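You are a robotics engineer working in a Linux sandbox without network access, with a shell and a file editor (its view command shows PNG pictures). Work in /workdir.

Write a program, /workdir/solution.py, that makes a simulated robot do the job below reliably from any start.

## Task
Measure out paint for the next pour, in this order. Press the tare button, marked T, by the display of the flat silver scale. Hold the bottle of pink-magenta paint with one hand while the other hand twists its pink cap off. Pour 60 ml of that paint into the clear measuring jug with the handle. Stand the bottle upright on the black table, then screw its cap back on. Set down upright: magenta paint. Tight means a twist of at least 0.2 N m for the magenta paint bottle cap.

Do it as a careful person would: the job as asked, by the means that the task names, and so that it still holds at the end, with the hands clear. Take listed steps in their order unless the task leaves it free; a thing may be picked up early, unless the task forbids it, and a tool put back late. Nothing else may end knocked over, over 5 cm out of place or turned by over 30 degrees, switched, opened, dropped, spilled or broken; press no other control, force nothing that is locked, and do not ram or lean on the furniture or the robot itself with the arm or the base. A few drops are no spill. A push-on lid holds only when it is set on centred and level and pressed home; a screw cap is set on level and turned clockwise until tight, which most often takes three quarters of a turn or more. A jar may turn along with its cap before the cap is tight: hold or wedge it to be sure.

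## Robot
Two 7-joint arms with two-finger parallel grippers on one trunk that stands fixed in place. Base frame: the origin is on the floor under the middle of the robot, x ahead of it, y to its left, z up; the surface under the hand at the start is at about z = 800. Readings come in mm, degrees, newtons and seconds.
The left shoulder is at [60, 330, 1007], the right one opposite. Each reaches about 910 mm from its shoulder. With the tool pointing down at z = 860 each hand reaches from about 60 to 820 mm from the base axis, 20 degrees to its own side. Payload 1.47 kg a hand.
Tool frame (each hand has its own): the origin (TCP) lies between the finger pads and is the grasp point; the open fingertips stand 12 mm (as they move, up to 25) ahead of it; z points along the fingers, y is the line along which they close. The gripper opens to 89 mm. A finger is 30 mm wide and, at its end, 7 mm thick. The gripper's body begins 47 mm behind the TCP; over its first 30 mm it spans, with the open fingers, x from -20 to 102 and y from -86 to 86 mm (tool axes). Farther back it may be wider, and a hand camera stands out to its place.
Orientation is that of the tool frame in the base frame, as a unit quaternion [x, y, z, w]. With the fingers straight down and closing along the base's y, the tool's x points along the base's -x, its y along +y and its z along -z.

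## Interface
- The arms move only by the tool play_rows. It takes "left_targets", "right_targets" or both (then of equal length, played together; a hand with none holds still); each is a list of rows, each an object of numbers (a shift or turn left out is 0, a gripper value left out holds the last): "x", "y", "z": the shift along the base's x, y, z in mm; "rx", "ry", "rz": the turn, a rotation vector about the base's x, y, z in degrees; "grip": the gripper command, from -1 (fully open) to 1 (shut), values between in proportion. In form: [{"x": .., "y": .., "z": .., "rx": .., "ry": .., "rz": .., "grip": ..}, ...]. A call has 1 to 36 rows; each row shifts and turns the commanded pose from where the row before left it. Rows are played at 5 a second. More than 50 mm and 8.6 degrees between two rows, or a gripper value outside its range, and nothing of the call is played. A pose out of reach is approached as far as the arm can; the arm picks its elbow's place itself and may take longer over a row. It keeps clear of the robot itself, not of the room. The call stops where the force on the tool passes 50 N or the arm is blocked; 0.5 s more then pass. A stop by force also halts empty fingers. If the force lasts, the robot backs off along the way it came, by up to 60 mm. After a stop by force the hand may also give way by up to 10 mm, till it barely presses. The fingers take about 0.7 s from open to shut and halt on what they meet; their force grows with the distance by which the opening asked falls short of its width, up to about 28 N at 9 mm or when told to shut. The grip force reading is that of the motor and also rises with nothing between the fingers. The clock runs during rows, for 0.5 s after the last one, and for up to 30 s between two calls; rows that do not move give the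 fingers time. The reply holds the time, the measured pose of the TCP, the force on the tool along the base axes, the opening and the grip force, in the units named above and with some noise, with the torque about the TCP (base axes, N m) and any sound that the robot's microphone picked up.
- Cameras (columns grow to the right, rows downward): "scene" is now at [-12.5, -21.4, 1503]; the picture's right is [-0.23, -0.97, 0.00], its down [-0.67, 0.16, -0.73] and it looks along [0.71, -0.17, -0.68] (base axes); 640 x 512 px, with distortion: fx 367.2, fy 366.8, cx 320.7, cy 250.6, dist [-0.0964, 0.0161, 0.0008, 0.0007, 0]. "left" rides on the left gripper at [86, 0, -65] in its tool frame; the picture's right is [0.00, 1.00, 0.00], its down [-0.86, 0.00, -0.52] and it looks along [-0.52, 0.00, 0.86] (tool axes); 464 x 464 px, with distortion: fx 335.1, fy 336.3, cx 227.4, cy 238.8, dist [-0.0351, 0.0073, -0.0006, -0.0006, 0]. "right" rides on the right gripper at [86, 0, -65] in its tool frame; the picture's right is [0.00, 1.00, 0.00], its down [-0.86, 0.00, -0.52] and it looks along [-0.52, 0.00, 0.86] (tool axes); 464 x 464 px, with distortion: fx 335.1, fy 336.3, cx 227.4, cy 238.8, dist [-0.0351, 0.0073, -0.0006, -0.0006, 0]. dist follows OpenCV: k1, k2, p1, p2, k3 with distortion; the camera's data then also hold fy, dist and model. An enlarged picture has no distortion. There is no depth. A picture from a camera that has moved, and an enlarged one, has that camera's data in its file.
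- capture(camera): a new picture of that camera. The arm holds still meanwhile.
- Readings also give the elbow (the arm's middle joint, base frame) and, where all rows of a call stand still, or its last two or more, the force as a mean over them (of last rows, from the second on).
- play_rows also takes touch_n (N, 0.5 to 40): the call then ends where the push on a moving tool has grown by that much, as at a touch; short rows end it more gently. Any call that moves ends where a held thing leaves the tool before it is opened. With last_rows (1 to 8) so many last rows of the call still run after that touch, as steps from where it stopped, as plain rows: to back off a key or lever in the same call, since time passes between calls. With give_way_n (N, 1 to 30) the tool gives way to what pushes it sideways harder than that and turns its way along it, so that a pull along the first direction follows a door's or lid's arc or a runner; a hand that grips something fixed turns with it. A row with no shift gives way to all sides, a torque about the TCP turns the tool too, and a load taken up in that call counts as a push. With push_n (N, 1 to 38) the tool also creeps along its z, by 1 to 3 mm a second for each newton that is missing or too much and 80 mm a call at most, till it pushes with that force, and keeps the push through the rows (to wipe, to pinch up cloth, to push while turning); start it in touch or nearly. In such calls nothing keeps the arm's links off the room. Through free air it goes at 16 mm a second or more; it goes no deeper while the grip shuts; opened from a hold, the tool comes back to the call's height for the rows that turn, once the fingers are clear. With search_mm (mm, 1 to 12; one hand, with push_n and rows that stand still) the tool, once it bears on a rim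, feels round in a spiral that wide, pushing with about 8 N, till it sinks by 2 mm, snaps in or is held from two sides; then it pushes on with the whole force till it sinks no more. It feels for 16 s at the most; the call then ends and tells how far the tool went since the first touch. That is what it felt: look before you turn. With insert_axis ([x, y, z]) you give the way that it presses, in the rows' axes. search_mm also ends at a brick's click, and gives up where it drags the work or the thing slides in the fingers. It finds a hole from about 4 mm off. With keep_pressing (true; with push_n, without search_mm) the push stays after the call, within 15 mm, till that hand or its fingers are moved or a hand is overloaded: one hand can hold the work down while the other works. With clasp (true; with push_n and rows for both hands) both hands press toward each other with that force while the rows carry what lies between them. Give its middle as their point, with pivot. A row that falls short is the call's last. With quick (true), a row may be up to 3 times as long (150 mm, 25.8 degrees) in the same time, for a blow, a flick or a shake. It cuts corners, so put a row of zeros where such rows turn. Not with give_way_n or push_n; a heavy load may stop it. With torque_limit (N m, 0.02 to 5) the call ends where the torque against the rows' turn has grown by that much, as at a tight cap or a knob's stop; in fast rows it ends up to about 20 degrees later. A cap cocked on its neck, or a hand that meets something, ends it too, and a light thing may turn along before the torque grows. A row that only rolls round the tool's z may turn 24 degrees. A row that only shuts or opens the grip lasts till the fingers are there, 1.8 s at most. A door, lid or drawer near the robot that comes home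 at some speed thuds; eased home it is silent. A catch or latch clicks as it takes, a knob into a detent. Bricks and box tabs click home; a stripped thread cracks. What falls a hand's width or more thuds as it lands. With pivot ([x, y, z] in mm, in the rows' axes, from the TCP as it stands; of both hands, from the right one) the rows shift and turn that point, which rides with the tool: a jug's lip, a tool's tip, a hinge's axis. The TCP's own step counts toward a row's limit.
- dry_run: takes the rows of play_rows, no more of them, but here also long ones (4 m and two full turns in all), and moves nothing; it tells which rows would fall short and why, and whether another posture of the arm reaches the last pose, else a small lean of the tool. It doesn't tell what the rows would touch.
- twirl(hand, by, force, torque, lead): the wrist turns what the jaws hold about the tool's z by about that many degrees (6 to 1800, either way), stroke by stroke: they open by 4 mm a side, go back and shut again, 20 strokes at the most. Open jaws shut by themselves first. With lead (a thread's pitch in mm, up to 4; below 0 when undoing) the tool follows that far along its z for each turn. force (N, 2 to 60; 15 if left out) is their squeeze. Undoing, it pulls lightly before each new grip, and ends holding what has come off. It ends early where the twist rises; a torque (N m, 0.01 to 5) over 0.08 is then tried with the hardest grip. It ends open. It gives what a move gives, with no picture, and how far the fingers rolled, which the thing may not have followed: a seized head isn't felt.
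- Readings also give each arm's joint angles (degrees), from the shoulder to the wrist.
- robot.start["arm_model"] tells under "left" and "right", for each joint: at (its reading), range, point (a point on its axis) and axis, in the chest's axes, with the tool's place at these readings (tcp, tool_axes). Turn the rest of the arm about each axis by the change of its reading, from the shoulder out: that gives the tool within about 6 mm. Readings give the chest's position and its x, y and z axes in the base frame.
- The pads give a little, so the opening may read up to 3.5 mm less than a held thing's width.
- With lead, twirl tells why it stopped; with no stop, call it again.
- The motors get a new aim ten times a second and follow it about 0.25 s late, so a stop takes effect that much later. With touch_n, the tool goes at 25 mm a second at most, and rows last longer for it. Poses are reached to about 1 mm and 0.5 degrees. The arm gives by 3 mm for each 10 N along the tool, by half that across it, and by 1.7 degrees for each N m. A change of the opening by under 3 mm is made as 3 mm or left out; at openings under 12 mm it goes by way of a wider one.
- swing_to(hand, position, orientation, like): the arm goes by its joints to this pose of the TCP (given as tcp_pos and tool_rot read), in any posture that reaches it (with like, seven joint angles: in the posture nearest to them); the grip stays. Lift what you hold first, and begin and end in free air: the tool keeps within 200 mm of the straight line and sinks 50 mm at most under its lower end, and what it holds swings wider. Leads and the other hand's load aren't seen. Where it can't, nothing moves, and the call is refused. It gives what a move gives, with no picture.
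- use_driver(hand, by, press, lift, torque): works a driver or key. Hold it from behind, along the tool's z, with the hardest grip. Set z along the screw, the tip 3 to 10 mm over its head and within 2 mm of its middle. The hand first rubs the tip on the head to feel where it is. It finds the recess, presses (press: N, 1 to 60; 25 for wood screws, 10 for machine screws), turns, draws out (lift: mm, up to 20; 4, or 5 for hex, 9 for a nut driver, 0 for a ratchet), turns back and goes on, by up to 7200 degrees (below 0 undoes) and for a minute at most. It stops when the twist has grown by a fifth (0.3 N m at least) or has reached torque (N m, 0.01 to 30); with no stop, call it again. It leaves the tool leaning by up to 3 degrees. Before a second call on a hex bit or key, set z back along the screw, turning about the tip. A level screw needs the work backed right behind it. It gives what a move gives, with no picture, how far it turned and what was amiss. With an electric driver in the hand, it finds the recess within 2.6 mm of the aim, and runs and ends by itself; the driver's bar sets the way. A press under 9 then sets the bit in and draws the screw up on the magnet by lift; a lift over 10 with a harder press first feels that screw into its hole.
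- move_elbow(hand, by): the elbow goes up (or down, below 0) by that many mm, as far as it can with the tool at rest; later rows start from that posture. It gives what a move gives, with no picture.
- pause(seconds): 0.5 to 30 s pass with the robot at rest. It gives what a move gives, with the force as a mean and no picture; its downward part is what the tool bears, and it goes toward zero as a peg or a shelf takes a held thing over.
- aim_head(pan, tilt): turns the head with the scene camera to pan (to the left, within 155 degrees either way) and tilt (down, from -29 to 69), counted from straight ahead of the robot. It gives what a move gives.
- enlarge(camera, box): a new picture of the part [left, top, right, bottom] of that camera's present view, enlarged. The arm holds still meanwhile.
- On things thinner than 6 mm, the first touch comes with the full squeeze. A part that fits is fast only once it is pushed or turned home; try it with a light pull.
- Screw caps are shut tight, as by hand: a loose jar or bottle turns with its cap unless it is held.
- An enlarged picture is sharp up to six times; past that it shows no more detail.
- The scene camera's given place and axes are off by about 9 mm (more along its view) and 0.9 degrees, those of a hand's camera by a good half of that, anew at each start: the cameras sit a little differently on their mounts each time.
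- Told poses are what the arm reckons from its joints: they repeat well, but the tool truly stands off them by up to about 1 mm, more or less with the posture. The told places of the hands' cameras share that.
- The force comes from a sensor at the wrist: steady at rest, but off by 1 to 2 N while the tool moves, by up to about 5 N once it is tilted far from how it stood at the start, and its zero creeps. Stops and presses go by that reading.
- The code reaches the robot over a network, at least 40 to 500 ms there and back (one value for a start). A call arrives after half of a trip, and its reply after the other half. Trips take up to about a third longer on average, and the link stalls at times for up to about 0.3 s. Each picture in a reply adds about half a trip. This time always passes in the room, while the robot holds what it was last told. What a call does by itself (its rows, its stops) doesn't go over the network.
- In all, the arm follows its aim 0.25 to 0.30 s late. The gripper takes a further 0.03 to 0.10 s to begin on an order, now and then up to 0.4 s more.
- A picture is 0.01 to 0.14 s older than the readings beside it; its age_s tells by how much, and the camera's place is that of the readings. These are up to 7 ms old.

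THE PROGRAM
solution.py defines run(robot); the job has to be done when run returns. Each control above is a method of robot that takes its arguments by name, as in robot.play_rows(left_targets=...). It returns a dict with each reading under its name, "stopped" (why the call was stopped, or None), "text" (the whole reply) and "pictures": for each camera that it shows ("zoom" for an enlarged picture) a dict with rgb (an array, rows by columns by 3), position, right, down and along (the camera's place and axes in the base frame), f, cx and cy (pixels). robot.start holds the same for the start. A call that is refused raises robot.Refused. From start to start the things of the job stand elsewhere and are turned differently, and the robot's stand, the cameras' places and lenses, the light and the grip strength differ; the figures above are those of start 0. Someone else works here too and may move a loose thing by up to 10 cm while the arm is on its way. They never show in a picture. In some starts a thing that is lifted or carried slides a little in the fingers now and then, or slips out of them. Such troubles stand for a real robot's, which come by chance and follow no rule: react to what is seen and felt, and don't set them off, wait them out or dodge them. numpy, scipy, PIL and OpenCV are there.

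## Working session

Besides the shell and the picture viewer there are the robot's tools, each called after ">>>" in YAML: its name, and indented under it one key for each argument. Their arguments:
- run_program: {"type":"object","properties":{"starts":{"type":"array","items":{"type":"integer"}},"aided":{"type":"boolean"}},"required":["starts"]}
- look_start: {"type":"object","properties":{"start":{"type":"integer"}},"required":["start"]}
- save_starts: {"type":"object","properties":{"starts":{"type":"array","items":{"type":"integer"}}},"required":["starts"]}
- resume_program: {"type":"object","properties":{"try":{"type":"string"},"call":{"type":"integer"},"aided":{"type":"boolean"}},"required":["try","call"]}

Start 0 reads:
t: 0.0
left_tcp_pos: [383.8, 77.5, 1174.8]
left_tool_rot: [0.0, 1.0, -0.001, 0.0]
left_ft_force: [0.0, 0.0, 0.0]
left_moment: [0.0, 0.0, 0.0]
left_gripper_width: 88.8
left_grasp_force: 0.0
left_joint angles: [35.2, -9.5, 2.4, 92.8, 0.4, 96.7, -142.5]
left_elbow: [61.0, 326.0, 1304.9]
right_tcp_pos: [316.5, -230.3, 1256.3]
right_tool_rot: [0.0, 1.0, 0.0, 0.001]
right_ft_force: [0.0, 0.0, 0.0]
right_moment: [0.0, 0.0, 0.0]
right_gripper_width: 88.8
right_grasp_force: 0.1
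right_joint angles: [75.1, -33.1, -27.4, 91.3, -16.6, 117.7, -136.2]
right_elbow: [52.0, -453.1, 1278.0]
chest position: [-0.2, -0.0, 1007.0]
chest axes: [[1.0, -0.0002, 0.0], [0.0002, 1.0, 0.0], [0.0, 0.0, 1.0]]
head pan, tilt: [-13.4, 43.1]
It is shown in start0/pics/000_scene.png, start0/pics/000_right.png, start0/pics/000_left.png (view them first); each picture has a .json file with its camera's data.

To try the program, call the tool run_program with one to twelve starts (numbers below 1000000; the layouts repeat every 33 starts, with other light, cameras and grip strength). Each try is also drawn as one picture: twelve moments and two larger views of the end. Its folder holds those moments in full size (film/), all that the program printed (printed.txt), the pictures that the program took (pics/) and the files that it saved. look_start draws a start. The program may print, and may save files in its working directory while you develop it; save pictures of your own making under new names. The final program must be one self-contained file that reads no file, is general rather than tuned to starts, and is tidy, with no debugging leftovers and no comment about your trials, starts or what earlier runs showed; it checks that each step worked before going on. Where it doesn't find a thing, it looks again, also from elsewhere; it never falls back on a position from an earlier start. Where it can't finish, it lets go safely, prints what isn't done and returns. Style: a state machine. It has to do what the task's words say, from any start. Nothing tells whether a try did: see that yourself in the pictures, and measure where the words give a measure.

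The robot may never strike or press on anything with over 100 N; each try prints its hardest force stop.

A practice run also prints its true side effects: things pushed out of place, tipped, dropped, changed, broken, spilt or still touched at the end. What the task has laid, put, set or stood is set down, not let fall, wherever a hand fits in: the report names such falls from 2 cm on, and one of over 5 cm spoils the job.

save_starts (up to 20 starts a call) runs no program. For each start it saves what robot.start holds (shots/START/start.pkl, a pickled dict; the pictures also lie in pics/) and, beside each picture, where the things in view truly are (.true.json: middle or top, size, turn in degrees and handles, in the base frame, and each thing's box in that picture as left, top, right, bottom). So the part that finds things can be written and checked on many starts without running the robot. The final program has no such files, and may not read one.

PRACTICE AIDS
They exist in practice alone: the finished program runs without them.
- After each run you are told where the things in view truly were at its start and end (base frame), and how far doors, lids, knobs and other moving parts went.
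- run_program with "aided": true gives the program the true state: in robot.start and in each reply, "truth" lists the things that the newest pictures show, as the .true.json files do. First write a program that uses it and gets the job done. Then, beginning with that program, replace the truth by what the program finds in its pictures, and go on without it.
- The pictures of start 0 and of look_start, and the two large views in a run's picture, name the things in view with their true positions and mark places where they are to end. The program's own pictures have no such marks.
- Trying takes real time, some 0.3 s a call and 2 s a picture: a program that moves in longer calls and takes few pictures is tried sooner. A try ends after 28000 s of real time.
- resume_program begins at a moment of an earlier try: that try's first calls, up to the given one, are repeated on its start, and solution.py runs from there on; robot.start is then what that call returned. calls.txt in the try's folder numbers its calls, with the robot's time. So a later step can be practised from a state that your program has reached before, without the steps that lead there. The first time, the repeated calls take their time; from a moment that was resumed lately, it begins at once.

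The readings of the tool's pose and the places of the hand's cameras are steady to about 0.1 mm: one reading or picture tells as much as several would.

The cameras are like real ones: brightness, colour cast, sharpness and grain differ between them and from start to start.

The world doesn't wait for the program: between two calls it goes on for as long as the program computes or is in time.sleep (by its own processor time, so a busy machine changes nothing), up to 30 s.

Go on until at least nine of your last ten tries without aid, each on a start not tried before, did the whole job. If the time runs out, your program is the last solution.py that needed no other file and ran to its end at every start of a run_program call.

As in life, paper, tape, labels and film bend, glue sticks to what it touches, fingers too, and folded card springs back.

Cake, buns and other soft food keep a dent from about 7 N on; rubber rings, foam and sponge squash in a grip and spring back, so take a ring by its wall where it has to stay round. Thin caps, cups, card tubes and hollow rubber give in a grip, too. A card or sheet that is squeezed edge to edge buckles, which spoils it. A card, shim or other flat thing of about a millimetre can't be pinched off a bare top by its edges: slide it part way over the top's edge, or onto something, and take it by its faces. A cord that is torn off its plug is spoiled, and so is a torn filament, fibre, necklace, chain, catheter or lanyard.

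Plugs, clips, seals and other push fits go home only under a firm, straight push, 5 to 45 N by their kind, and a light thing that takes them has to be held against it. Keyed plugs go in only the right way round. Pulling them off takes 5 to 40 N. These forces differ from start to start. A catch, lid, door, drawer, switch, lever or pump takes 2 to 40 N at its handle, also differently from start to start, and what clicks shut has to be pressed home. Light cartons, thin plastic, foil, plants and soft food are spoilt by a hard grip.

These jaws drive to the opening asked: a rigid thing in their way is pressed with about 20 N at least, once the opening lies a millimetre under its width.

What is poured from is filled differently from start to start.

```bash
cd /workdir; ls -laR . | head -50; cat start0/pics/*.json; nproc; free -g; python3 -V
```

```text
.:
total 16
drwxr-xr-x  4 agent agent 4096 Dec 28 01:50 .
drwxr-xr-x 22 root  root  4096 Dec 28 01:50 ..
drwxr-xr-x  2 agent agent 4096 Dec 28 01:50 pics
drwxr-xr-x  3 agent agent 4096 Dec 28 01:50 start0

./pics:
total 8
drwxr-xr-x 2 agent agent 4096 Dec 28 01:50 .
drwxr-xr-x 4 agent agent 4096 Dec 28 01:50 ..

./start0:
total 12
drwxr-xr-x 3 agent agent 4096 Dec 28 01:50 .
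drwxr-xr-x 4 agent agent 4096 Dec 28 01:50 ..
drwxr-xr-x 2 agent agent 4096 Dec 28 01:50 pics

./start0/pics:
total 1180
drwxr-xr-x 2 agent agent   4096 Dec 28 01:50 .
drwxr-xr-x 3 agent agent   4096 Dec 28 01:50 ..
-rw-r--r-- 1 agent agent    273 Jan  1  1970 000_left.json
-rw-r--r-- 1 agent agent 333510 Jan  1  1970 000_left.png
-rw-r--r-- 1 agent agent    275 Jan  1  1970 000_right.json
-rw-r--r-- 1 agent agent 303923 Jan  1  1970 000_right.png
-rw-r--r-- 1 agent agent    275 Jan  1  1970 000_scene.json
-rw-r--r-- 1 agent agent 544338 Jan  1  1970 000_scene.png
{"position": [296.1, 78.2, 1239.5], "right": [0.0006, 1.0, -0.0029], "down": [0.8559, 0.0009, 0.5171], "along": [0.5171, -0.0028, -0.8559], "f": 335.1, "cx": 227.4, "cy": 238.8, "fy": 336.3, "dist": [-0.0351, 0.0073, -0.0006, -0.0006, 0], "model": "radial", "age_s": 0.036}{"position": [230.2, -230.5, 1320.1], "right": [0.0011, 1.0, -0.0023], "down": [0.8552, 0.0002, 0.5182], "along": [0.5182, -0.0025, -0.8552], "f": 335.1, "cx": 227.4, "cy": 238.8, "fy": 336.3, "dist": [-0.0351, 0.0073, -0.0006, -0.0006, 0], "model": "radial", "age_s": 0.045}{"position": [-12.5, -21.4, 1503.0], "right": [-0.2321, -0.9727, 0.0], "down": [-0.6652, 0.1587, -0.7296], "along": [0.7097, -0.1693, -0.6839], "f": 367.2, "cx": 320.7, "cy": 250.6, "fy": 366.8, "dist": [-0.0964, 0.0161, 0.0008, 0.0007, 0], "model": "radial", "age_s": 0.044}2
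               total        used        free      shared  buff/cache   available
Mem:               3           0           3           0           0           3
Swap:              0           0           0
Python 3.13.15
```

View /workdir/start0/pics/000_scene.png

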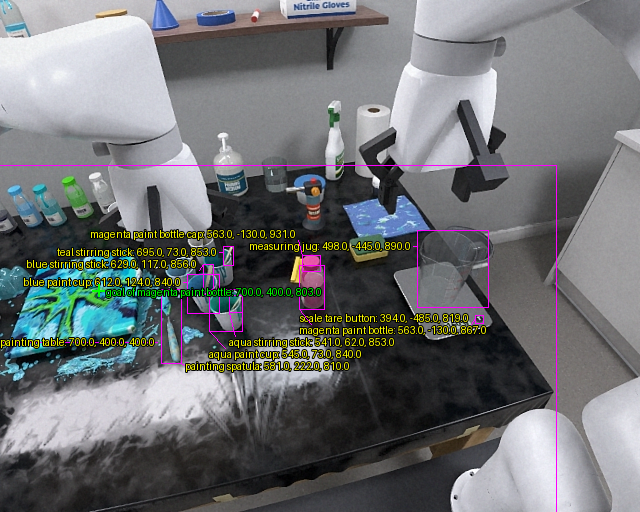

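View /workdir/start0/pics/000_right.png

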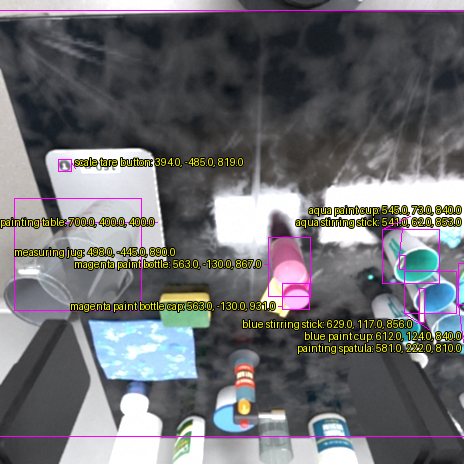

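View /workdir/start0/pics/000_left.png

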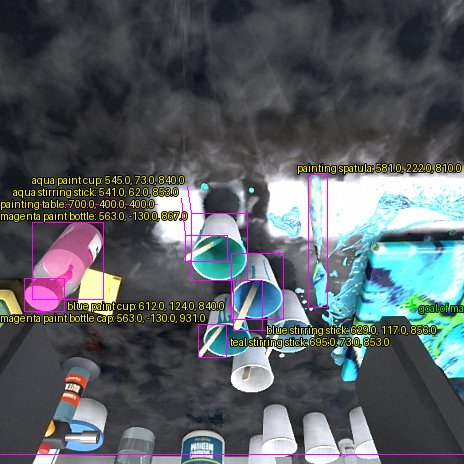

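>>> save_starts:
  starts: [0,1,2,3,4,5,6,7,8,9,10,11,12,13,14,15,16,17,18,19]

```text
shots/0: start.pkl, pics/000_scene.true.json, pics/000_right.true.json, pics/000_left.true.json
shots/1: start.pkl, pics/000_scene.true.json, pics/000_right.true.json, pics/000_left.true.json
shots/2: start.pkl, pics/000_scene.true.json, pics/000_right.true.json, pics/000_left.true.json
shots/3: start.pkl, pics/000_scene.true.json, pics/000_right.true.json, pics/000_left.true.json
shots/4: start.pkl, pics/000_scene.true.json, pics/000_right.true.json, pics/000_left.true.json
shots/5: start.pkl, pics/000_scene.true.json, pics/000_right.true.json, pics/000_left.true.json
shots/6: start.pkl, pics/000_scene.true.json, pics/000_right.true.json, pics/000_left.true.json
shots/7: start.pkl, pics/000_scene.true.json, pics/000_right.true.json, pics/000_left.true.json
shots/8: start.pkl, pics/000_scene.true.json, pics/000_right.true.json, pics/000_left.true.json
shots/9: start.pkl, pics/000_scene.true.json, pics/000_right.true.json, pics/000_left.true.json
shots/10: start.pkl, pics/000_scene.true.json, pics/000_right.true.json, pics/000_left.true.json
shots/11: start.pkl, pics/000_scene.true.json, pics/000_right.true.json, pics/000_left.true.json
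shots/12: start.pkl, pics/000_scene.true.json, pics/000_right.true.json, pics/000_left.true.json
shots/13: start.pkl, pics/000_scene.true.json, pics/000_right.true.json, pics/000_left.true.json
shots/14: start.pkl, pics/000_scene.true.json, pics/000_right.true.json, pics/000_left.true.json
shots/15: start.pkl, pics/000_scene.true.json, pics/000_right.true.json, pics/000_left.true.json
shots/16: start.pkl, pics/000_scene.true.json, pics/000_right.true.json, pics/000_left.true.json
shots/17: start.pkl, pics/000_scene.true.json, pics/000_right.true.json, pics/000_left.true.json
shots/18: start.pkl, pics/000_scene.true.json, pics/000_right.true.json, pics/000_left.true.json
shots/19: start.pkl, pics/000_scene.true.json, pics/000_right.true.json, pics/000_left.true.json
```

```bash
cd /workdir; ls -R shots | head -40; python3 -c "
import cv2, scipy, numpy; print(cv2.__version__, scipy.__version__, numpy.__version__)"; pip list 2>/dev/null
```

```text
shots:
0
1
10
11
12
13
14
15
16
17
18
19
2
3
4
5
6
7
8
9

shots/0:
pics
start.pkl

shots/0/pics:
000_left.json
000_left.png
000_left.true.json
000_right.json
000_right.png
000_right.true.json
000_scene.json
000_scene.png
000_scene.true.json

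shots/1:
pics
start.pkl
4.12.0 1.16.1 2.3.5
```

>>> save_starts:
  starts: [20,21,22,23,24,25,26,27,28,29,30,31,32]

```text
shots/20: start.pkl, pics/000_scene.true.json, pics/000_right.true.json, pics/000_left.true.json
shots/21: start.pkl, pics/000_scene.true.json, pics/000_right.true.json, pics/000_left.true.json
shots/22: start.pkl, pics/000_scene.true.json, pics/000_right.true.json, pics/000_left.true.json
shots/23: start.pkl, pics/000_scene.true.json, pics/000_right.true.json, pics/000_left.true.json
shots/24: start.pkl, pics/000_scene.true.json, pics/000_right.true.json, pics/000_left.true.json
shots/25: start.pkl, pics/000_scene.true.json, pics/000_right.true.json, pics/000_left.true.json
shots/26: start.pkl, pics/000_scene.true.json, pics/000_right.true.json, pics/000_left.true.json
shots/27: start.pkl, pics/000_scene.true.json, pics/000_right.true.json, pics/000_left.true.json
shots/28: start.pkl, pics/000_scene.true.json, pics/000_right.true.json, pics/000_left.true.json
shots/29: start.pkl, pics/000_scene.true.json, pics/000_right.true.json, pics/000_left.true.json
shots/30: start.pkl, pics/000_scene.true.json, pics/000_right.true.json, pics/000_left.true.json
shots/31: start.pkl, pics/000_scene.true.json, pics/000_right.true.json, pics/000_left.true.json
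shots/32: start.pkl, pics/000_scene.true.json, pics/000_right.true.json, pics/000_left.true.json
```

```bash
cd /workdir; cat shots/0/pics/000_scene.true.json; echo; python3 -c "
import pickle
s=pickle.load(open('shots/0/start.pkl','rb'))
for k,v in s.items():
    if k=='pictures':
        for c,p in v.items(): print(c,{a:(b if a!='rgb' else b.shape) for a,b in p.items()})
    else: print(k,repr(v))
"
```

```text
{"time_s": 0.0, "things": [{"name": "scale tare button", "centre": [394.0, -485.0, 819.0], "handles": [[394.0, -485.0, 821.0]], "moves": "slides", "axis": [0.0, 0.0, -1.0], "now": -0.0, "shut_open": [0.0, 2.0], "box": [475, 315, 483, 323]}, {"name": "magenta paint bottle", "centre": [563.0, -130.0, 867.0], "size": [56.0, 56.0, 135.0], "yaw": 144.0, "tilt": 0, "foot_top_z": [800.0, 935.0], "box": [299, 265, 324, 309]}, {"name": "measuring jug", "centre": [498.0, -445.0, 890.0], "size": [173.0, 120.0, 145.0], "yaw": -90.0, "tilt": 0, "foot_top_z": [818.0, 963.0], "handles": [[498.0, -525.0, 898.0]], "box": [417, 230, 488, 307]}, {"name": "painting table", "centre": [700.0, 400.0, 400.0], "size": [1907.0, 1007.0, 800.0], "yaw": -90.0, "tilt": 0, "foot_top_z": [0.0, 800.0], "box": [-19, 165, 556, 523]}, {"name": "aqua stirring stick", "centre": [541.0, 62.0, 853.0], "size": [2.0, 10.0, 114.0], "yaw": -107.0, "tilt": 32, "foot_top_z": [804.0, 902.0], "box": [229, 295, 242, 312]}, {"name": "magenta paint bottle cap", "centre": [563.0, -130.0, 931.0], "size": [38.0, 38.0, 15.0], "yaw": 144.0, "tilt": 0, "foot_top_z": [923.0, 938.0], "box": [302, 255, 320, 271]}, {"name": "aqua paint cup", "centre": [545.0, 73.0, 840.0], "size": [68.0, 68.0, 80.0], "yaw": -90.0, "tilt": 0, "foot_top_z": [800.0, 880.0], "box": [209, 289, 242, 331]}, {"name": "blue stirring stick", "centre":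 [629.0, 117.0, 856.0], "size": [2.0, 10.0, 114.0], "yaw": -35.0, "tilt": 26, "foot_top_z": [804.0, 909.0], "box": [203, 264, 213, 294]}, {"name": "blue paint cup", "centre": [612.0, 124.0, 840.0], "size": [68.0, 68.0, 80.0], "yaw": -90.0, "tilt": 0, "foot_top_z": [800.0, 880.0], "box": [187, 274, 219, 313]}, {"name": "painting spatula", "centre": [581.0, 222.0, 810.0], "size": [237.0, 23.0, 19.0], "yaw": -169.0, "tilt": 0, "foot_top_z": [800.0, 820.0], "box": [161, 289, 181, 363]}, {"name": "teal stirring stick", "centre": [695.0, 73.0, 853.0], "size": [2.0, 10.0, 114.0], "yaw": -77.0, "tilt": 32, "foot_top_z": [804.0, 902.0], "box": [223, 246, 233, 265]}]}
stopped None
text 't: 0.0\nleft_tcp_pos: [383.8, 77.5, 1174.8]\nleft_tool_rot: [0.0, 1.0, -0.001, 0.0]\nleft_ft_force: [0.0, 0.0, 0.0]\nleft_moment: [0.0, 0.0, 0.0]\nleft_gripper_width: 88.8\nleft_grasp_force: 0.0\nleft_joint angles: [35.2, -9.5, 2.4, 92.8, 0.4, 96.7, -142.5]\nleft_elbow: [61.0, 326.0, 1304.9]\nright_tcp_pos: [316.5, -230.3, 1256.3]\nright_tool_rot: [0.0, 1.0, 0.0, 0.001]\nright_ft_force: [0.0, 0.0, 0.0]\nright_moment: [0.0, 0.0, 0.0]\nright_gripper_width: 88.8\nright_grasp_force: 0.1\nright_joint angles: [75.1, -33.1, -27.4, 91.3, -16.6, 117.7, -136.2]\nright_elbow: [52.0, -453.1, 1278.0]\nchest position: [-0.2, -0.0, 1007.0]\nchest axes: [[1.0, -0.0002, 0.0], [0.0002, 1.0, 0.0], [0.0, 0.0, 1.0]]\nhead pan, tilt: [-13.4, 43.1]'
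t 0.0
left_tcp_pos [383.8, 77.5, 1174.8]
left_tool_rot [0.0, 1.0, -0.001, 0.0]
left_ft_force [0.0, 0.0, 0.0]
left_moment [0.0, 0.0, 0.0]
left_gripper_width 88.8
left_grasp_force 0.0
left_joint angles [35.2, -9.5, 2.4, 92.8, 0.4, 96.7, -142.5]
left_elbow [61.0, 326.0, 1304.9]
right_tcp_pos [316.5, -230.3, 1256.3]
right_tool_rot [0.0, 1.0, 0.0, 0.001]
right_ft_force [0.0, 0.0, 0.0]
right_moment [0.0, 0.0, 0.0]
right_gripper_width 88.8
right_grasp_force 0.1
right_joint angles [75.1, -33.1, -27.4, 91.3, -16.6, 117.7, -136.2]
right_elbow [52.0, -453.1, 1278.0]
chest position [-0.2, -0.0, 1007.0]
chest axes [[1.0, -0.0002, 0.0], [0.0002, 1.0, 0.0], [0.0, 0.0, 1.0]]
head pan, tilt [-13.4, 43.1]
scene {'position': array([ -12.5,  -21.4, 1503. ]), 'right': array([-0.2321, -0.9727,  0.    ]), 'down': array([-0.6652,  0.1587, -0.7296]), 'along': array([ 0.7097, -0.1693, -0.6839]), 'f': 367.2, 'cx': 320.7, 'cy': 250.6, 'fy': 366.8, 'dist': array([-0.0964,  0.0161,  0.0008,  0.0007,  0.    ]), 'model': 'radial', 'age_s': 0.044, 'rgb': (512, 640, 3)}
right {'position': array([ 230.2, -230.5, 1320.1]), 'right': array([ 0.0011,  1.    , -0.0023]), 'down': array([8.552e-01, 2.000e-04, 5.182e-01]), 'along': array([ 0.5182, -0.0025, -0.8552]), 'f': 335.1, 'cx': 227.4, 'cy': 238.8, 'fy': 336.3, 'dist': array([-0.0351,  0.0073, -0.0006, -0.0006,  0.    ]), 'model': 'radial', 'age_s': 0.045, 'rgb': (464, 464, 3)}
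left {'position': array([ 296.1,   78.2, 1239.5]), 'right': array([ 6.0e-04,  1.0e+00, -2.9e-03]), 'down': array([0.8559, 0.0009, 0.5171]), 'along': array([ 0.5171, -0.0028, -0.8559]), 'f': 335.1, 'cx': 227.4, 'cy': 238.8, 'fy': 336.3, 'dist': array([-0.0351,  0.0073, -0.0006, -0.0006,  0.    ]), 'model': 'radial', 'age_s': 0.036, 'rgb': (464, 464, 3)}
arm_model {'left': {'at': [35.15, -9.53, 2.36, 92.83, 0.44, 96.66, -142.47], 'range': [[-175.0, 175.0], [-116.0, 118.0], [-175.0, 175.0], [-3.0, 181.0], [-175.0, 175.0], [-95.0, 178.0], [-175.0, 175.0]], 'point': [[60.0, 330.0, 0.0], [60.0, 330.0, 0.0], [20.3, 357.9, 289.0], [61.4, 326.4, 297.6], [323.7, 124.3, 414.5], [323.7, 124.3, 414.5], [383.9, 77.9, 317.6]], 'axis': [[0.0, 0.0, -1.0], [0.5758, 0.8176, 0.0], [0.1354, -0.0954, -0.9862], [0.6084, 0.7936, 0.0068], [-0.7877, 0.6049, -0.1166], [0.6092, 0.793, -0.0008], [0.0, 0.001, 1.0]], 'slides': [False, False, False, False, False, False, False], 'tcp': [383.9, 77.7, 167.8], 'tool_axes': [[-1.0, 0.0, 0.0], [0.0, 1.0, -0.001], [0.0, -0.001, -1.0]]}, 'right': {'at': [75.14, -33.09, -27.37, 91.33, -16.57, 117.69, -136.16], 'range': [[-175.0, 175.0], [-116.0, 118.0], [-175.0, 175.0], [-3.0, 181.0], [-175.0, 175.0], [-95.0, 178.0], [-175.0, 175.0]], 'point': [[60.0, -330.0, 0.0], [60.0, -330.0, 0.0], [19.0, -484.6, 245.5], [52.3, -453.0, 270.9], [261.2, -282.8, 496.1], [261.2, -282.8, 496.1], [316.2, -230.2, 399.1]], 'axis': [[0.0, 0.0, 1.0], [-0.9666, 0.2564, 0.0], [-0.14, -0.5277, 0.8378], [-0.7596, 0.6, 0.251], [0.6382, 0.6134, 0.4652], [-0.6924, 0.7215, -0.0015], [0.0014, -0.0007, -1.0]], 'slides': [False, False, False, False, False, False, False], 'tcp': [316.4, -230.3, 249.3], 'tool_axes': [[-1.0, 0.0004, -0.0014], [0.0004, 1.0, -0.0007], [0.0014, -0.0007, -1.0]]}}
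```

```bash
cd /workdir; mkdir -p dev; cat > dev/summ.py <<'E'
import json,pickle,numpy as np
for s in range(33):
    th={}
    for c in ['scene','left','right']:
        for t in json.load(open(f'shots/{s}/pics/000_{c}.true.json'))['things']: th[t['name']]=t
    st=pickle.load(open(f'shots/{s}/start.pkl','rb'))
    def g(n):
        t=th.get(n)
        return None if t is None else (t['centre'],t.get('size'),t.get('yaw'))
    print(s,'B',g('magenta paint bottle'),'cap',g('magenta paint bottle cap')[1] if g('magenta paint bottle cap') else None,'J',g('measuring jug'),'T',g('scale tare button') and g('scale tare button')[0],'tab',g('painting table'))
    print('    L',st['left_tcp_pos'],'R',st['right_tcp_pos'],st['head pan, tilt'],st['chest position'], [n for n in th if n not in('magenta paint bottle','magenta paint bottle cap','measuring jug','scale tare button','painting table') and 'stick' not in n])
E
python3 dev/summ.py
python3 - <<'E'
import cv2,numpy as np
for k in range(3):
    ims=[cv2.imread(f'/workdir/shots/{s}/pics/000_scene.png') for s in range(k*12,min(33,k*12+12))]
    for i,im in enumerate(ims): cv2.putText(im,str(k*12+i),(5,25),0,0.9,(0,255,255),2)
    while len(ims)<12: ims.append(np.zeros_like(ims[0]))
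    m=np.vstack([np.hstack(ims[r*3:r*3+3]) for r in range(4)])
    cv2.imwrite(f'/workdir/dev/sheet{k}.jpg',m,[1,90])
E
```

```text
0 B ([563.0, -130.0, 867.0], [56.0, 56.0, 135.0], 144.0) cap [38.0, 38.0, 15.0] J ([498.0, -445.0, 890.0], [173.0, 120.0, 145.0], -90.0) T [394.0, -485.0, 819.0] tab ([700.0, 400.0, 400.0], [1907.0, 1007.0, 800.0], -90.0)
    L [383.8, 77.5, 1174.8] R [316.5, -230.3, 1256.3] [-13.4, 43.1] [-0.2, -0.0, 1007.0] ['aqua paint cup', 'blue paint cup', 'painting spatula']
1 B ([305.0, 21.0, 867.0], [56.0, 56.0, 135.0], 167.0) cap [38.0, 38.0, 15.0] J ([498.0, -445.0, 890.0], [173.0, 120.0, 145.0], -90.0) T [394.0, -485.0, 819.0] tab ([700.0, 400.0, 400.0], [1907.0, 1007.0, 800.0], -90.0)
    L [311.1, 77.0, 1252.6] R [264.1, -180.8, 1302.8] [-10.5, 58.0] [-0.1, -0.0, 1007.0] []
2 B ([499.0, -52.0, 867.0], [56.0, 56.0, 135.0], 0.0) cap [38.0, 38.0, 15.0] J ([548.0, -495.0, 890.0], [173.0, 120.0, 145.0], -90.0) T [444.0, -535.0, 819.0] tab ([750.0, 350.0, 400.0], [1907.0, 1007.0, 800.0], -90.0)
    L [384.2, 76.9, 1212.1] R [295.3, -256.6, 1234.0] [-10.5, 44.5] [0.0, -0.0, 1007.0] ['aqua paint cup']
3 B ([386.0, -290.0, 867.0], [56.0, 56.0, 135.0], -61.0) cap [38.0, 38.0, 15.0] J ([498.0, -445.0, 890.0], [173.0, 120.0, 145.0], -90.0) T [394.0, -485.0, 819.0] tab ([700.0, 400.0, 400.0], [1907.0, 1007.0, 800.0], -90.0)
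    L [316.0, -53.0, 1175.0] R [280.9, -272.7, 1241.9] [-13.7, 45.8] [0.2, 0.0, 1007.0] ['aqua paint cup']
4 B ([314.0, -178.0, 867.0], [56.0, 56.0, 135.0], -92.0) cap [38.0, 38.0, 15.0] J ([498.0, -445.0, 890.0], [173.0, 120.0, 145.0], -90.0) T [394.0, -485.0, 819.0] tab ([700.0, 400.0, 400.0], [1907.0, 1007.0, 800.0], -90.0)
    L [320.0, -20.2, 1174.1] R [259.7, -292.3, 1267.5] [-12.8, 45.7] [0.1, -0.1, 1007.0] ['aqua paint cup']
5 B ([371.0, -230.0, 867.0], [56.0, 56.0, 135.0], -82.0) cap [38.0, 38.0, 15.0] J ([548.0, -445.0, 890.0], [173.0, 120.0, 145.0], -90.0) T [444.0, -485.0, 819.0] tab ([750.0, 400.0, 400.0], [1907.0, 1007.0, 800.0], -90.0)
    L [319.3, -29.3, 1174.1] R [277.0, -277.1, 1251.3] [-12.9, 52.1] [-0.0, -0.0, 1007.0] ['aqua paint cup']
6 B ([467.0, -225.0, 867.0], [56.0, 56.0, 135.0], -143.0) cap [38.0, 38.0, 15.0] J ([498.0, -395.0, 890.0], [173.0, 120.0, 145.0], -90.0) T [394.0, -435.0, 819.0] tab ([700.0, 450.0, 400.0], [1907.0, 1007.0, 800.0], -90.0)
    L [390.6, 13.4, 1175.2] R [334.6, -320.2, 1205.2] [-7.3, 58.0] [0.2, 0.1, 1007.1] ['aqua paint cup', 'scale', 'blue paint cup']
7 B ([558.0, -146.0, 867.0], [56.0, 56.0, 135.0], -96.0) cap [38.0, 38.0, 15.0] J ([548.0, -445.0, 890.0], [173.0, 120.0, 145.0], -90.0) T [444.0, -485.0, 819.0] tab ([750.0, 400.0, 400.0], [1907.0, 1007.0, 800.0], -90.0)
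    L [318.8, 35.5, 1175.0] R [313.9, -234.0, 1277.8] [-12.6, 43.4] [-0.0, 0.0, 1007.1] ['aqua paint cup']
8 B ([269.0, -149.0, 867.0], [56.0, 56.0, 135.0], -75.0) cap [38.0, 38.0, 15.0] J ([498.0, -445.0, 890.0], [173.0, 120.0, 145.0], -90.0) T [394.0, -485.0, 819.0] tab ([700.0, 400.0, 400.0], [1907.0, 1007.0, 800.0], -90.0)
    L [319.8, 21.1, 1175.1] R [288.8, -264.0, 1292.9] [-12.7, 54.6] [-0.2, -0.0, 1007.1] ['aqua paint cup']
9 B ([551.0, -68.0, 867.0], [56.0, 56.0, 135.0], 18.0) cap [38.0, 38.0, 15.0] J ([498.0, -445.0, 890.0], [173.0, 120.0, 145.0], -90.0) T [394.0, -485.0, 819.0] tab ([700.0, 400.0, 400.0], [1907.0, 1007.0, 800.0], -90.0)
    L [318.6, 35.8, 1175.0] R [405.3, -281.7, 1216.7] [-12.3, 46.3] [0.1, -0.2, 1006.9] ['aqua paint cup', 'scale']
10 B ([446.0, -316.0, 867.0], [56.0, 56.0, 135.0], -180.0) cap [38.0, 38.0, 15.0] J ([548.0, -495.0, 890.0], [173.0, 120.0, 145.0], -90.0) T [444.0, -535.0, 819.0] tab ([750.0, 350.0, 400.0], [1907.0, 1007.0, 800.0], -90.0)
    L [316.5, -53.0, 1174.7] R [287.9, -362.2, 1276.9] [-16.8, 51.4] [-0.0, 0.1, 1006.9] ['aqua paint cup']
11 B ([313.0, 43.0, 867.0], [56.0, 56.0, 135.0], -120.0) cap [38.0, 38.0, 15.0] J ([548.0, -395.0, 890.0], [173.0, 120.0, 145.0], -90.0) T [444.0, -435.0, 819.0] tab ([750.0, 450.0, 400.0], [1907.0, 1007.0, 800.0], -90.0)
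    L [307.1, 88.6, 1270.3] R [338.6, -197.1, 1279.1] [-7.5, 50.8] [-0.1, -0.1, 1007.0] []
12 B ([335.0, 7.0, 867.0], [56.0, 56.0, 135.0], -153.0) cap [38.0, 38.0, 15.0] J ([498.0, -445.0, 890.0], [173.0, 120.0, 145.0], -90.0) T [394.0, -485.0, 819.0] tab ([700.0, 400.0, 400.0], [1907.0, 1007.0, 800.0], -90.0)
    L [308.9, 87.0, 1294.6] R [339.2, -194.9, 1220.3] [-8.9, 50.2] [-0.1, -0.1, 1007.0] []
13 B ([526.0, -169.0, 867.0], [56.0, 56.0, 135.0], 90.0) cap [38.0, 38.0, 15.0] J ([498.0, -445.0, 890.0], [173.0, 120.0, 145.0], -90.0) T [394.0, -485.0, 819.0] tab ([700.0, 400.0, 400.0], [1907.0, 1007.0, 800.0], -90.0)
    L [391.5, -0.2, 1175.0] R [292.3, -259.9, 1260.1] [-11.5, 45.5] [-0.1, -0.1, 1007.0] ['aqua paint cup', 'blue paint cup', 'painting spatula']
14 B ([234.0, -72.0, 867.0], [56.0, 56.0, 135.0], 18.0) cap [38.0, 38.0, 15.0] J ([498.0, -445.0, 890.0], [173.0, 120.0, 145.0], -90.0) T [394.0, -485.0, 819.0] tab ([700.0, 400.0, 400.0], [1907.0, 1007.0, 800.0], -90.0)
    L [387.6, 57.0, 1236.0] R [272.4, -281.4, 1203.7] [-14.9, 49.3] [0.1, -0.0, 1006.9] ['aqua paint cup']
15 B ([345.0, -113.0, 867.0], [56.0, 56.0, 135.0], -42.0) cap [38.0, 38.0, 15.0] J ([498.0, -445.0, 890.0], [173.0, 120.0, 145.0], -90.0) T [394.0, -485.0, 819.0] tab ([700.0, 400.0, 400.0], [1907.0, 1007.0, 800.0], -90.0)
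    L [317.9, 39.3, 1175.0] R [295.9, -256.9, 1274.8] [-15.0, 56.1] [-0.0, -0.1, 1007.0] ['aqua paint cup']
16 B ([364.0, -121.0, 867.0], [56.0, 56.0, 135.0], 128.0) cap [38.0, 38.0, 15.0] J ([498.0, -445.0, 890.0], [173.0, 120.0, 145.0], -90.0) T [394.0, -485.0, 819.0] tab ([700.0, 400.0, 400.0], [1907.0, 1007.0, 800.0], -90.0)
    L [320.1, 18.1, 1256.2] R [295.8, -257.0, 1215.9] [-12.5, 53.4] [0.1, 0.0, 1007.0] []
17 B ([442.0, 31.0, 867.0], [56.0, 56.0, 135.0], 132.0) cap [38.0, 38.0, 15.0] J ([498.0, -395.0, 890.0], [173.0, 120.0, 145.0], -90.0) T [394.0, -435.0, 819.0] tab ([700.0, 450.0, 400.0], [1907.0, 1007.0, 800.0], -90.0)
    L [360.5, 150.3, 1237.7] R [326.2, -214.6, 1239.0] [-3.9, 58.3] [0.0, -0.1, 1007.2] ['aqua paint cup']
18 B ([344.0, 53.0, 867.0], [56.0, 56.0, 135.0], 92.0) cap [38.0, 38.0, 15.0] J ([498.0, -395.0, 890.0], [173.0, 120.0, 145.0], -90.0) T [394.0, -435.0, 819.0] tab ([700.0, 450.0, 400.0], [1907.0, 1007.0, 800.0], -90.0)
    L [362.0, 149.8, 1231.3] R [358.4, -158.3, 1221.8] [-10.1, 46.1] [0.1, -0.1, 1007.1] ['aqua paint cup']
19 B ([385.0, -170.0, 867.0], [56.0, 56.0, 135.0], -106.0) cap [38.0, 38.0, 15.0] J ([498.0, -395.0, 890.0], [173.0, 120.0, 145.0], -90.0) T [394.0, -435.0, 819.0] tab ([700.0, 450.0, 400.0], [1907.0, 1007.0, 800.0], -90.0)
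    L [321.0, 5.7, 1209.1] R [307.9, -241.8, 1238.9] [-8.9, 51.9] [-0.1, -0.1, 1006.9] ['aqua paint cup']
20 B ([411.0, -130.0, 867.0], [56.0, 56.0, 135.0], 3.0) cap [38.0, 38.0, 15.0] J ([498.0, -445.0, 890.0], [173.0, 120.0, 145.0], -90.0) T [394.0, -485.0, 819.0] tab ([700.0, 400.0, 400.0], [1907.0, 1007.0, 800.0], -90.0)
    L [462.6, 15.2, 1234.4] R [283.4, -270.3, 1197.1] [-15.7, 41.7] [0.2, 0.0, 1007.2] ['aqua paint cup', 'blue paint cup']
21 B ([347.0, -57.0, 867.0], [56.0, 56.0, 135.0], 115.0) cap [38.0, 38.0, 15.0] J ([498.0, -445.0, 890.0], [173.0, 120.0, 145.0], -90.0) T [394.0, -485.0, 819.0] tab ([700.0, 400.0, 400.0], [1907.0, 1007.0, 800.0], -90.0)
    L [318.0, 41.4, 1175.0] R [285.8, -267.3, 1258.8] [-10.3, 54.7] [-0.1, -0.0, 1007.0] ['aqua paint cup', 'painting spatula']
22 B ([471.0, 56.0, 867.0], [56.0, 56.0, 135.0], -1.0) cap [38.0, 38.0, 15.0] J ([548.0, -395.0, 890.0], [173.0, 120.0, 145.0], -90.0) T [444.0, -435.0, 819.0] tab ([750.0, 450.0, 400.0], [1907.0, 1007.0, 800.0], -90.0)
    L [372.8, 117.3, 1241.1] R [346.4, -183.9, 1264.7] [-3.0, 57.9] [-0.0, 0.1, 1006.9] []
23 B ([487.0, -96.0, 867.0], [56.0, 56.0, 135.0], 8.0) cap [38.0, 38.0, 15.0] J ([548.0, -445.0, 890.0], [173.0, 120.0, 145.0], -90.0) T [444.0, -485.0, 819.0] tab ([750.0, 400.0, 400.0], [1907.0, 1007.0, 800.0], -90.0)
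    L [382.2, 85.3, 1175.1] R [288.0, -264.4, 1275.6] [-11.9, 46.2] [0.1, 0.1, 1007.1] ['aqua paint cup', 'painting spatula', 'blue paint cup']
24 B ([284.0, -75.0, 867.0], [56.0, 56.0, 135.0], 111.0) cap [38.0, 38.0, 15.0] J ([498.0, -445.0, 890.0], [173.0, 120.0, 145.0], -90.0) T [394.0, -485.0, 819.0] tab ([700.0, 400.0, 400.0], [1907.0, 1007.0, 800.0], -90.0)
    L [316.8, 50.1, 1232.3] R [304.2, -246.7, 1300.5] [-13.6, 48.3] [-0.1, 0.1, 1006.9] []
25 B ([305.0, -247.0, 867.0], [56.0, 56.0, 135.0], 42.0) cap [38.0, 38.0, 15.0] J ([498.0, -445.0, 890.0], [173.0, 120.0, 145.0], -90.0) T [394.0, -485.0, 819.0] tab ([700.0, 400.0, 400.0], [1907.0, 1007.0, 800.0], -90.0)
    L [316.3, -52.3, 1175.2] R [271.0, -283.2, 1223.1] [-12.3, 43.4] [-0.1, -0.0, 1007.0] ['aqua paint cup']
26 B ([608.0, -292.0, 867.0], [56.0, 56.0, 135.0], -108.0) cap [38.0, 38.0, 15.0] J ([548.0, -445.0, 890.0], [173.0, 120.0, 145.0], -90.0) T [444.0, -485.0, 819.0] tab ([750.0, 400.0, 400.0], [1907.0, 1007.0, 800.0], -90.0)
    L [319.2, 23.1, 1174.5] R [336.7, -379.1, 1225.1] [-16.3, 48.5] [0.1, 0.0, 1007.1] ['aqua paint cup']
27 B ([289.0, -141.0, 867.0], [56.0, 56.0, 135.0], 41.0) cap [38.0, 38.0, 15.0] J ([548.0, -395.0, 890.0], [173.0, 120.0, 145.0], -90.0) T [444.0, -435.0, 819.0] tab ([750.0, 450.0, 400.0], [1907.0, 1007.0, 800.0], -90.0)
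    L [320.1, 17.5, 1251.5] R [310.7, -238.6, 1229.8] [-7.1, 55.2] [-0.1, 0.1, 1007.0] []
28 B ([545.0, -170.0, 867.0], [56.0, 56.0, 135.0], 70.0) cap [38.0, 38.0, 15.0] J ([548.0, -395.0, 890.0], [173.0, 120.0, 145.0], -90.0) T [444.0, -435.0, 819.0] tab ([750.0, 450.0, 400.0], [1907.0, 1007.0, 800.0], -90.0)
    L [389.0, 52.9, 1253.5] R [304.8, -247.4, 1209.0] [-2.3, 56.2] [0.1, 0.1, 1006.9] []
29 B ([408.0, -60.0, 867.0], [56.0, 56.0, 135.0], -75.0) cap [38.0, 38.0, 15.0] J ([498.0, -495.0, 890.0], [173.0, 120.0, 145.0], -90.0) T [394.0, -535.0, 819.0] tab ([700.0, 350.0, 400.0], [1907.0, 1007.0, 800.0], -90.0)
    L [320.9, 8.2, 1216.2] R [313.3, -234.5, 1282.4] [-15.3, 44.5] [-0.1, -0.0, 1007.1] ['aqua paint cup']
30 B ([378.0, -238.0, 867.0], [56.0, 56.0, 135.0], -140.0) cap [38.0, 38.0, 15.0] J ([498.0, -395.0, 890.0], [173.0, 120.0, 145.0], -90.0) T [394.0, -435.0, 819.0] tab ([700.0, 450.0, 400.0], [1907.0, 1007.0, 800.0], -90.0)
    L [320.4, -6.5, 1209.0] R [288.3, -264.5, 1239.1] [-9.8, 55.1] [0.2, 0.1, 1007.0] []
31 B ([341.0, -106.0, 867.0], [56.0, 56.0, 135.0], -61.0) cap [38.0, 38.0, 15.0] J ([498.0, -395.0, 890.0], [173.0, 120.0, 145.0], -90.0) T [394.0, -435.0, 819.0] tab ([700.0, 450.0, 400.0], [1907.0, 1007.0, 800.0], -90.0)
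    L [317.8, 42.4, 1174.4] R [318.4, -228.7, 1266.5] [-7.0, 59.0] [0.1, -0.2, 1007.0] ['aqua paint cup']
32 B ([572.0, -214.0, 867.0], [56.0, 56.0, 135.0], -97.0) cap [38.0, 38.0, 15.0] J ([498.0, -495.0, 890.0], [173.0, 120.0, 145.0], -90.0) T [394.0, -535.0, 819.0] tab ([700.0, 350.0, 400.0], [1907.0, 1007.0, 800.0], -90.0)
    L [391.8, -1.1, 1175.3] R [288.4, -265.1, 1211.0] [-17.2, 50.5] [0.0, -0.1, 1007.0] ['aqua paint cup', 'blue paint cup', 'painting spatula']
```

View /workdir/dev/sheet0.jpg

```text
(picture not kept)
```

```bash
cd /workdir; cat > solution.py <<'E'
import numpy as np
def run(robot):
    r=robot.enlarge(camera="scene", box=[400,270,506,355]); print(r["text"]); print({k:v for k,v in r["pictures"]["zoom"].items() if k!='rgb'}, r["pictures"]["zoom"]["rgb"].shape)
    r=robot.enlarge(camera="scene", box=[405,220,515,320])
    r=robot.enlarge(camera="scene", box=[270,245,355,320])
    r=robot.enlarge(camera="right", box=[40,130,170,260]); print({k:v for k,v in r["pictures"]["zoom"].items() if k!='rgb'}, r["pictures"]["zoom"]["rgb"].shape)
    r=robot.enlarge(camera="right", box=[0,180,160,340])
    r=robot.enlarge(camera="right", box=[245,230,335,320])
    r=robot.play_rows(right_targets=[{"z":-10}]*3); print(r["text"]); print(r.keys(), r["pictures"].keys())
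    r=robot.dry_run(right_targets=[{"ry":-90,"z":-350}]); print(r["text"]); print(r.keys())
    r=robot.pause(seconds=1); print(r["text"]); print(r.keys())
    print(r.get("truth"))
    print([a for a in dir(robot) if not a.startswith('_')])
E
```

```text
(no output)
```

>>> run_program:
  starts: [0]
  aided: true

```text
start 0: the program ran to its end; ended at 5 s after 9 calls; force stops 0; side effects: none; picture: runs/003_start0/film.png
truly, at the start (base frame, mm): scale tare button middle [394.0, -485.0, 819.0], slid to -0.0 (shut 0.0, open 2.0); magenta paint bottle middle [563.0, -130.0, 867.0], turned 144.0 degrees; measuring jug middle [498.0, -445.0, 890.0], turned -90.0 degrees; painting table middle [700.0, 400.0, 400.0], turned -90.0 degrees; aqua stirring stick middle [541.0, 62.0, 853.0], turned -107.0 degrees; magenta paint bottle cap middle [563.0, -130.0, 931.0], turned 144.0 degrees; aqua paint cup middle [545.0, 73.0, 840.0], turned -90.0 degrees; blue stirring stick middle [629.0, 117.0, 856.0], turned -35.0 degrees; blue paint cup middle [612.0, 124.0, 840.0], turned -90.0 degrees; painting spatula middle [581.0, 222.0, 810.0], turned -169.0 degrees; teal stirring stick middle [695.0, 73.0, 853.0], turned -77.0 degrees
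truly, at the end (base frame, mm): scale tare button middle [394.0, -485.0, 819.0], slid to -0.0 (shut 0.0, open 2.0); magenta paint bottle middle [563.0, -130.0, 867.0], turned 144.0 degrees; measuring jug middle [498.0, -445.0, 890.0], turned -90.0 degrees; painting table middle [700.0, 400.0, 400.0], turned -90.0 degrees; aqua stirring stick middle [541.0, 62.0, 853.0], turned -107.0 degrees; magenta paint bottle cap middle [563.0, -130.0, 931.0], turned 144.0 degrees; aqua paint cup middle [545.0, 73.0, 840.0], turned -90.0 degrees; blue stirring stick middle [629.0, 117.0, 856.0], turned -35.0 degrees; blue paint cup middle [612.0, 124.0, 840.0], turned -90.0 degrees; painting spatula middle [581.0, 222.0, 810.0], turned -169.0 degrees; teal stirring stick middle [695.0, 73.0, 853.0], turned -77.0 degrees
truly, parts that move: scale tare button slides from 0 (shut) to 2 (open) mm: -0 at the start, -0 to -0 on the way, -0 at the end
3, 0.07, 0.14]
right_moment: [-0.01, 0.01, 0.0]
right_gripper_width: 88.8
right_grasp_force: 0.2
right_joint angles: [74.1, -36.9, -26.9, 99.5, -17.3, 113.3, -134.9]
right_elbow: [45.0, -468.9, 1270.0]
chest position: [-0.2, -0.0, 1007.0]
chest axes: [[1.0, 0.0, 0.0], [0.0, 1.0, 0.0], [0.0, 0.0, 1.0]]
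head pan, tilt: [-13.4, 43.1]
dict_keys(['stopped', 'text', 't', 'left_tcp_pos', 'left_tool_rot', 'left_ft_force', 'left_mean force', 'left_moment', 'left_gripper_width', 'left_grasp_force', 'left_joint angles', 'left_elbow', 'right_tcp_pos', 'right_tool_rot', 'right_ft_force', 'right_mean force', 'right_moment', 'right_gripper_width', 'right_grasp_force', 'right_joint angles', 'right_elbow', 'chest position', 'chest axes', 'head pan, tilt', 'truth', 'pictures'])
[{'name': 'scale tare button', 'centre': [394.0, -485.0, 819.0], 'handles': [[394.0, -485.0, 821.0]], 'moves': 'slides', 'axis': [0.0, 0.0, -1.0], 'now': -0.0, 'shut_open': [0.0, 2.0]}, {'name': 'magenta paint bottle', 'centre': [563.0, -130.0, 867.0], 'size': [56.0, 56.0, 135.0], 'yaw': 144.0, 'tilt': 0, 'foot_top_z': [800.0, 935.0]}, {'name': 'measuring jug', 'centre': [498.0, -445.0, 890.0], 'size': [173.0, 120.0, 145.0], 'yaw': -90.0, 'tilt': 0, 'foot_top_z': [818.0, 963.0], 'handles': [[498.0, -525.0, 898.0]]}, {'name': 'painting table', 'centre': [700.0, 400.0, 400.0], 'size': [1907.0, 1007.0, 800.0], 'yaw': -90.0, 'tilt': 0, 'foot_top_z': [0.0, 800.0]}, {'name': 'aqua stirring stick', 'centre': [541.0, 62.0, 853.0], 'size': [2.0, 10.0, 114.0], 'yaw': -107.0, 'tilt': 32, 'foot_top_z': [804.0, 902.0]}, {'name': 'magenta paint bottle cap', 'centre': [563.0, -130.0, 931.0], 'size': [38.0, 38.0, 15.0], 'yaw': 144.0, 'tilt': 0, 'foot_top_z': [923.0, 938.0]}, {'name': 'aqua paint cup', 'centre': [545.0, 73.0, 840.0], 'size': [68.0, 68.0, 80.0], 'yaw': -90.0, 'tilt': 0, 'foot_top_z': [800.0, 880.0]}, {'name': 'blue stirring stick', 'centre': [629.0, 117.0, 856.0], 'size': [2.0, 10.0, 114.0], 'yaw': -35.0, 'tilt': 26, 'foot_top_z': [804.0, 909.0]}, {'name': 'blue paint cup', 'centre': [612.0, 124.0, 840.0], 'size':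 [68.0, 68.0, 80.0], 'yaw': -90.0, 'tilt': 0, 'foot_top_z': [800.0, 880.0]}, {'name': 'painting spatula', 'centre': [581.0, 222.0, 810.0], 'size': [237.0, 23.0, 19.0], 'yaw': -169.0, 'tilt': 0, 'foot_top_z': [800.0, 820.0]}, {'name': 'teal stirring stick', 'centre': [695.0, 73.0, 853.0], 'size': [2.0, 10.0, 114.0], 'yaw': -77.0, 'tilt': 32, 'foot_top_z': [804.0, 902.0]}]
['Refused', 'start']
```

```bash
cd /workdir; cat runs/003_start0/printed.txt | cut -c1-600 | head -120; ls -R runs/003_start0; cat runs/003_start0/calls.txt
```

```text
5.74 times; it has an f, cx and cy of its own
{'position': array([ -12.5,  -21.4, 1503. ]), 'right': array([-0.2319, -0.9727,  0.    ]), 'down': array([-0.6653,  0.1586, -0.7296]), 'along': array([ 0.7097, -0.1692, -0.6839]), 'f': 2107.6, 'cx': -457.0, 'cy': -109.5, 'age_s': 0.054} (512, 640, 3)
{'position': array([ 230.2, -230.4, 1320.1]), 'right': array([ 9.0e-04,  1.0e+00, -2.3e-03]), 'down': array([8.552e-01, 4.000e-04, 5.182e-01]), 'along': array([ 0.5182, -0.0024, -0.8552]), 'f': 1176.0, 'cx': 665.5, 'cy': 386.8, 'age_s': 0.046} (464, 464, 3)
t: 2.8
left_tcp_pos: [383.8, 77.5, 1174.8]
left_tool_rot: [0.0, 1.0, -0.001, 0.0]
left_ft_force: [-0.1, -0.1, -0.3]
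left_moment: [0.01, -0.01, 0.0]
left_gripper_width: 88.8
left_grasp_force: 0.1
left_joint angles: [35.2, -9.5, 2.4, 92.8, 0.4, 96.7, -142.5]
left_elbow: [61.0, 326.0, 1304.9]
right_tcp_pos: [316.7, -230.0, 1226.1]
right_tool_rot: [0.001, 1.0, 0.0, 0.001]
right_ft_force: [0.0, 0.1, 0.2]
right_moment: [-0.02, 0.0, 0.0]
right_gripper_width: 88.8
right_grasp_force: 0.0
right_joint angles: [74.1, -36.9, -26.9, 99.5, -17.3, 113.2, -134.9]
right_elbow: [45.0, -470.0, 1269.0]
right joints allow a turn about the tool's z of: [360.0, -100.0]
chest position: [-0.2, -0.0, 1007.0]
chest axes: [[1.0, 0.0, 0.0], [0.0, 1.0, 0.0], [0.0, 0.0, 1.0]]
head pan, tilt: [-13.4, 43.1]
dict_keys(['stopped', 'text', 't', 'left_tcp_pos', 'left_tool_rot', 'left_ft_force', 'left_moment', 'left_gripper_width', 'left_grasp_force', 'left_joint angles', 'left_elbow', 'right_tcp_pos', 'right_tool_rot', 'right_ft_force', 'right_moment', 'right_gripper_width', 'right_grasp_force', 'right_joint angles', 'right_elbow', "right joints allow a turn about the tool's z of", 'chest position', 'chest axes', 'head pan, tilt', 'truth', 'pictures']) dict_keys([])
right hand would fall short: row 1 (row 1: joint 4 at its end (1 is at the shoulder); short by 133.0 mm and 34.0 degrees; another posture of the arm reaches the last pose)
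dict_keys(['stopped', 'text', 'right hand would fall short', 'truth', 'pictures'])
t: 4.6
left_tcp_pos: [383.9, 77.5, 1174.8]
left_tool_rot: [0.0, 1.0, -0.001, 0.0]
left_ft_force: [-0.2, -0.2, -0.2]
left_mean force: [-0.03, -0.03, -0.02]
left_moment: [0.02, -0.04, 0.0]
left_gripper_width: 88.8
left_grasp_force: 0.0
left_joint angles: [35.2, -9.5, 2.4, 92.8, 0.4, 96.7, -142.5]
left_elbow: [61.0, 326.0, 1304.9]
right_tcp_pos: [316.7, -230.0, 1226.2]
right_tool_rot: [0.0, 1.0, 0.0, 0.001]
right_ft_force: [0.1, 0.0, 0.3]
right_mean force: [0.03, 0.07, 0.14]
right_moment: [-0.01, 0.01, 0.0]
right_gripper_width: 88.8
right_grasp_force: 0.2
right_joint angles: [74.1, -36.9, -26.9, 99.5, -17.3, 113.3, -134.9]
right_elbow: [45.0, -468.9, 1270.0]
chest position: [-0.2, -0.0, 1007.0]
chest axes: [[1.0, 0.0, 0.0], [0.0, 1.0, 0.0], [0.0, 0.0, 1.0]]
head pan, tilt: [-13.4, 43.1]
dict_keys(['stopped', 'text', 't', 'left_tcp_pos', 'left_tool_rot', 'left_ft_force', 'left_mean force', 'left_moment', 'left_gripper_width', 'left_grasp_force', 'left_joint angles', 'left_elbow', 'right_tcp_pos', 'right_tool_rot', 'right_ft_force', 'right_mean force', 'right_moment', 'right_gripper_width', 'right_grasp_force', 'right_joint angles', 'right_elbow', 'chest position', 'chest axes', 'head pan, tilt', 'truth', 'pictures'])
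[{'name': 'scale tare button', 'centre': [394.0, -485.0, 819.0], 'handles': [[394.0, -485.0, 821.0]], 'moves': 'slides', 'axis': [0.0, 0.0, -1.0], 'now': -0.0, 'shut_open': [0.0, 2.0]}, {'name': 'magenta paint bottle', 'centre': [563.0, -130.0, 867.0], 'size': [56.0, 56.0, 135.0], 'yaw': 144.0, 'tilt': 0, 'foot_top_z': [800.0, 935.0]}, {'name': 'measuring jug', 'centre': [498.0, -445.0, 890.0], 'size': [173.0, 120.0, 145.0], 'yaw': -90.0, 'tilt': 0, 'foot_top_z': [818.0, 963.0], 'handles': [[498.0, -525.0, 898.0]]}, {'name': 'painting table', 'centre': [700.0, 400.0, 400.0], 'size': [1907.0, 1
['Refused', 'start']
runs/003_start0:
calls.txt
film
film.png
pics
printed.txt
solution.py

runs/003_start0/film:
00_0s.png
01_0s.png
02_0s.png
03_0s.png
04_0s.png
05_0s.png
06_5s.png
07_5s.png
08_5s.png
09_5s.png
10_5s.png
11_5s.png

runs/003_start0/pics:
000_left.json
000_left.png
000_right.json
000_right.png
000_scene.json
000_scene.png
001_zoom.json
001_zoom.png
002_zoom.json
002_zoom.png
003_zoom.json
003_zoom.png
004_zoom.json
004_zoom.png
005_zoom.json
005_zoom.png
006_zoom.json
006_zoom.png
1 0.1 s enlarge
2 0.4 s enlarge
3 0.6 s enlarge
4 1.0 s enlarge
5 1.2 s enlarge
6 1.4 s enlarge
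7 2.8 s play_rows
8 3.0 s dry_run
9 4.6 s pause
```

```bash
cd /workdir; cat > dev/mont.py <<'E'
import cv2,numpy as np,sys
def mont(files,out,cols=3,h=512,label=True):
    ims=[]
    for f in files:
        im=cv2.imread(f) if isinstance(f,str) else f
        s=h/im.shape[0]; im=cv2.resize(im,None,fx=s,fy=s,interpolation=cv2.INTER_AREA if s<1 else cv2.INTER_CUBIC)
        if label and isinstance(f,str): cv2.putText(im,'/'.join(f.split('/')[-3:]).replace('pics/','').replace('.png',''),(4,14),0,0.45,(0,255,255),1)
        ims.append(im)
    w=max(i.shape[1] for i in ims)
    ims=[np.pad(i,((0,h-i.shape[0]),(0,w-i.shape[1]),(0,0))) for i in ims]
    while len(ims)%cols: ims.append(np.zeros_like(ims[0]))
    cv2.imwrite(out,np.vstack([np.hstack(ims[r:r+cols]) for r in range(0,len(ims),cols)]),[1,90] if out.endswith('jpg') else [])
if __name__=='__main__':
    mont(sys.argv[3:],'/workdir/dev/m.jpg',int(sys.argv[1]),int(sys.argv[2]))
E
python3 dev/mont.py 3 512 runs/003_start0/pics/*zoom.png
```

```text
(no output)
```

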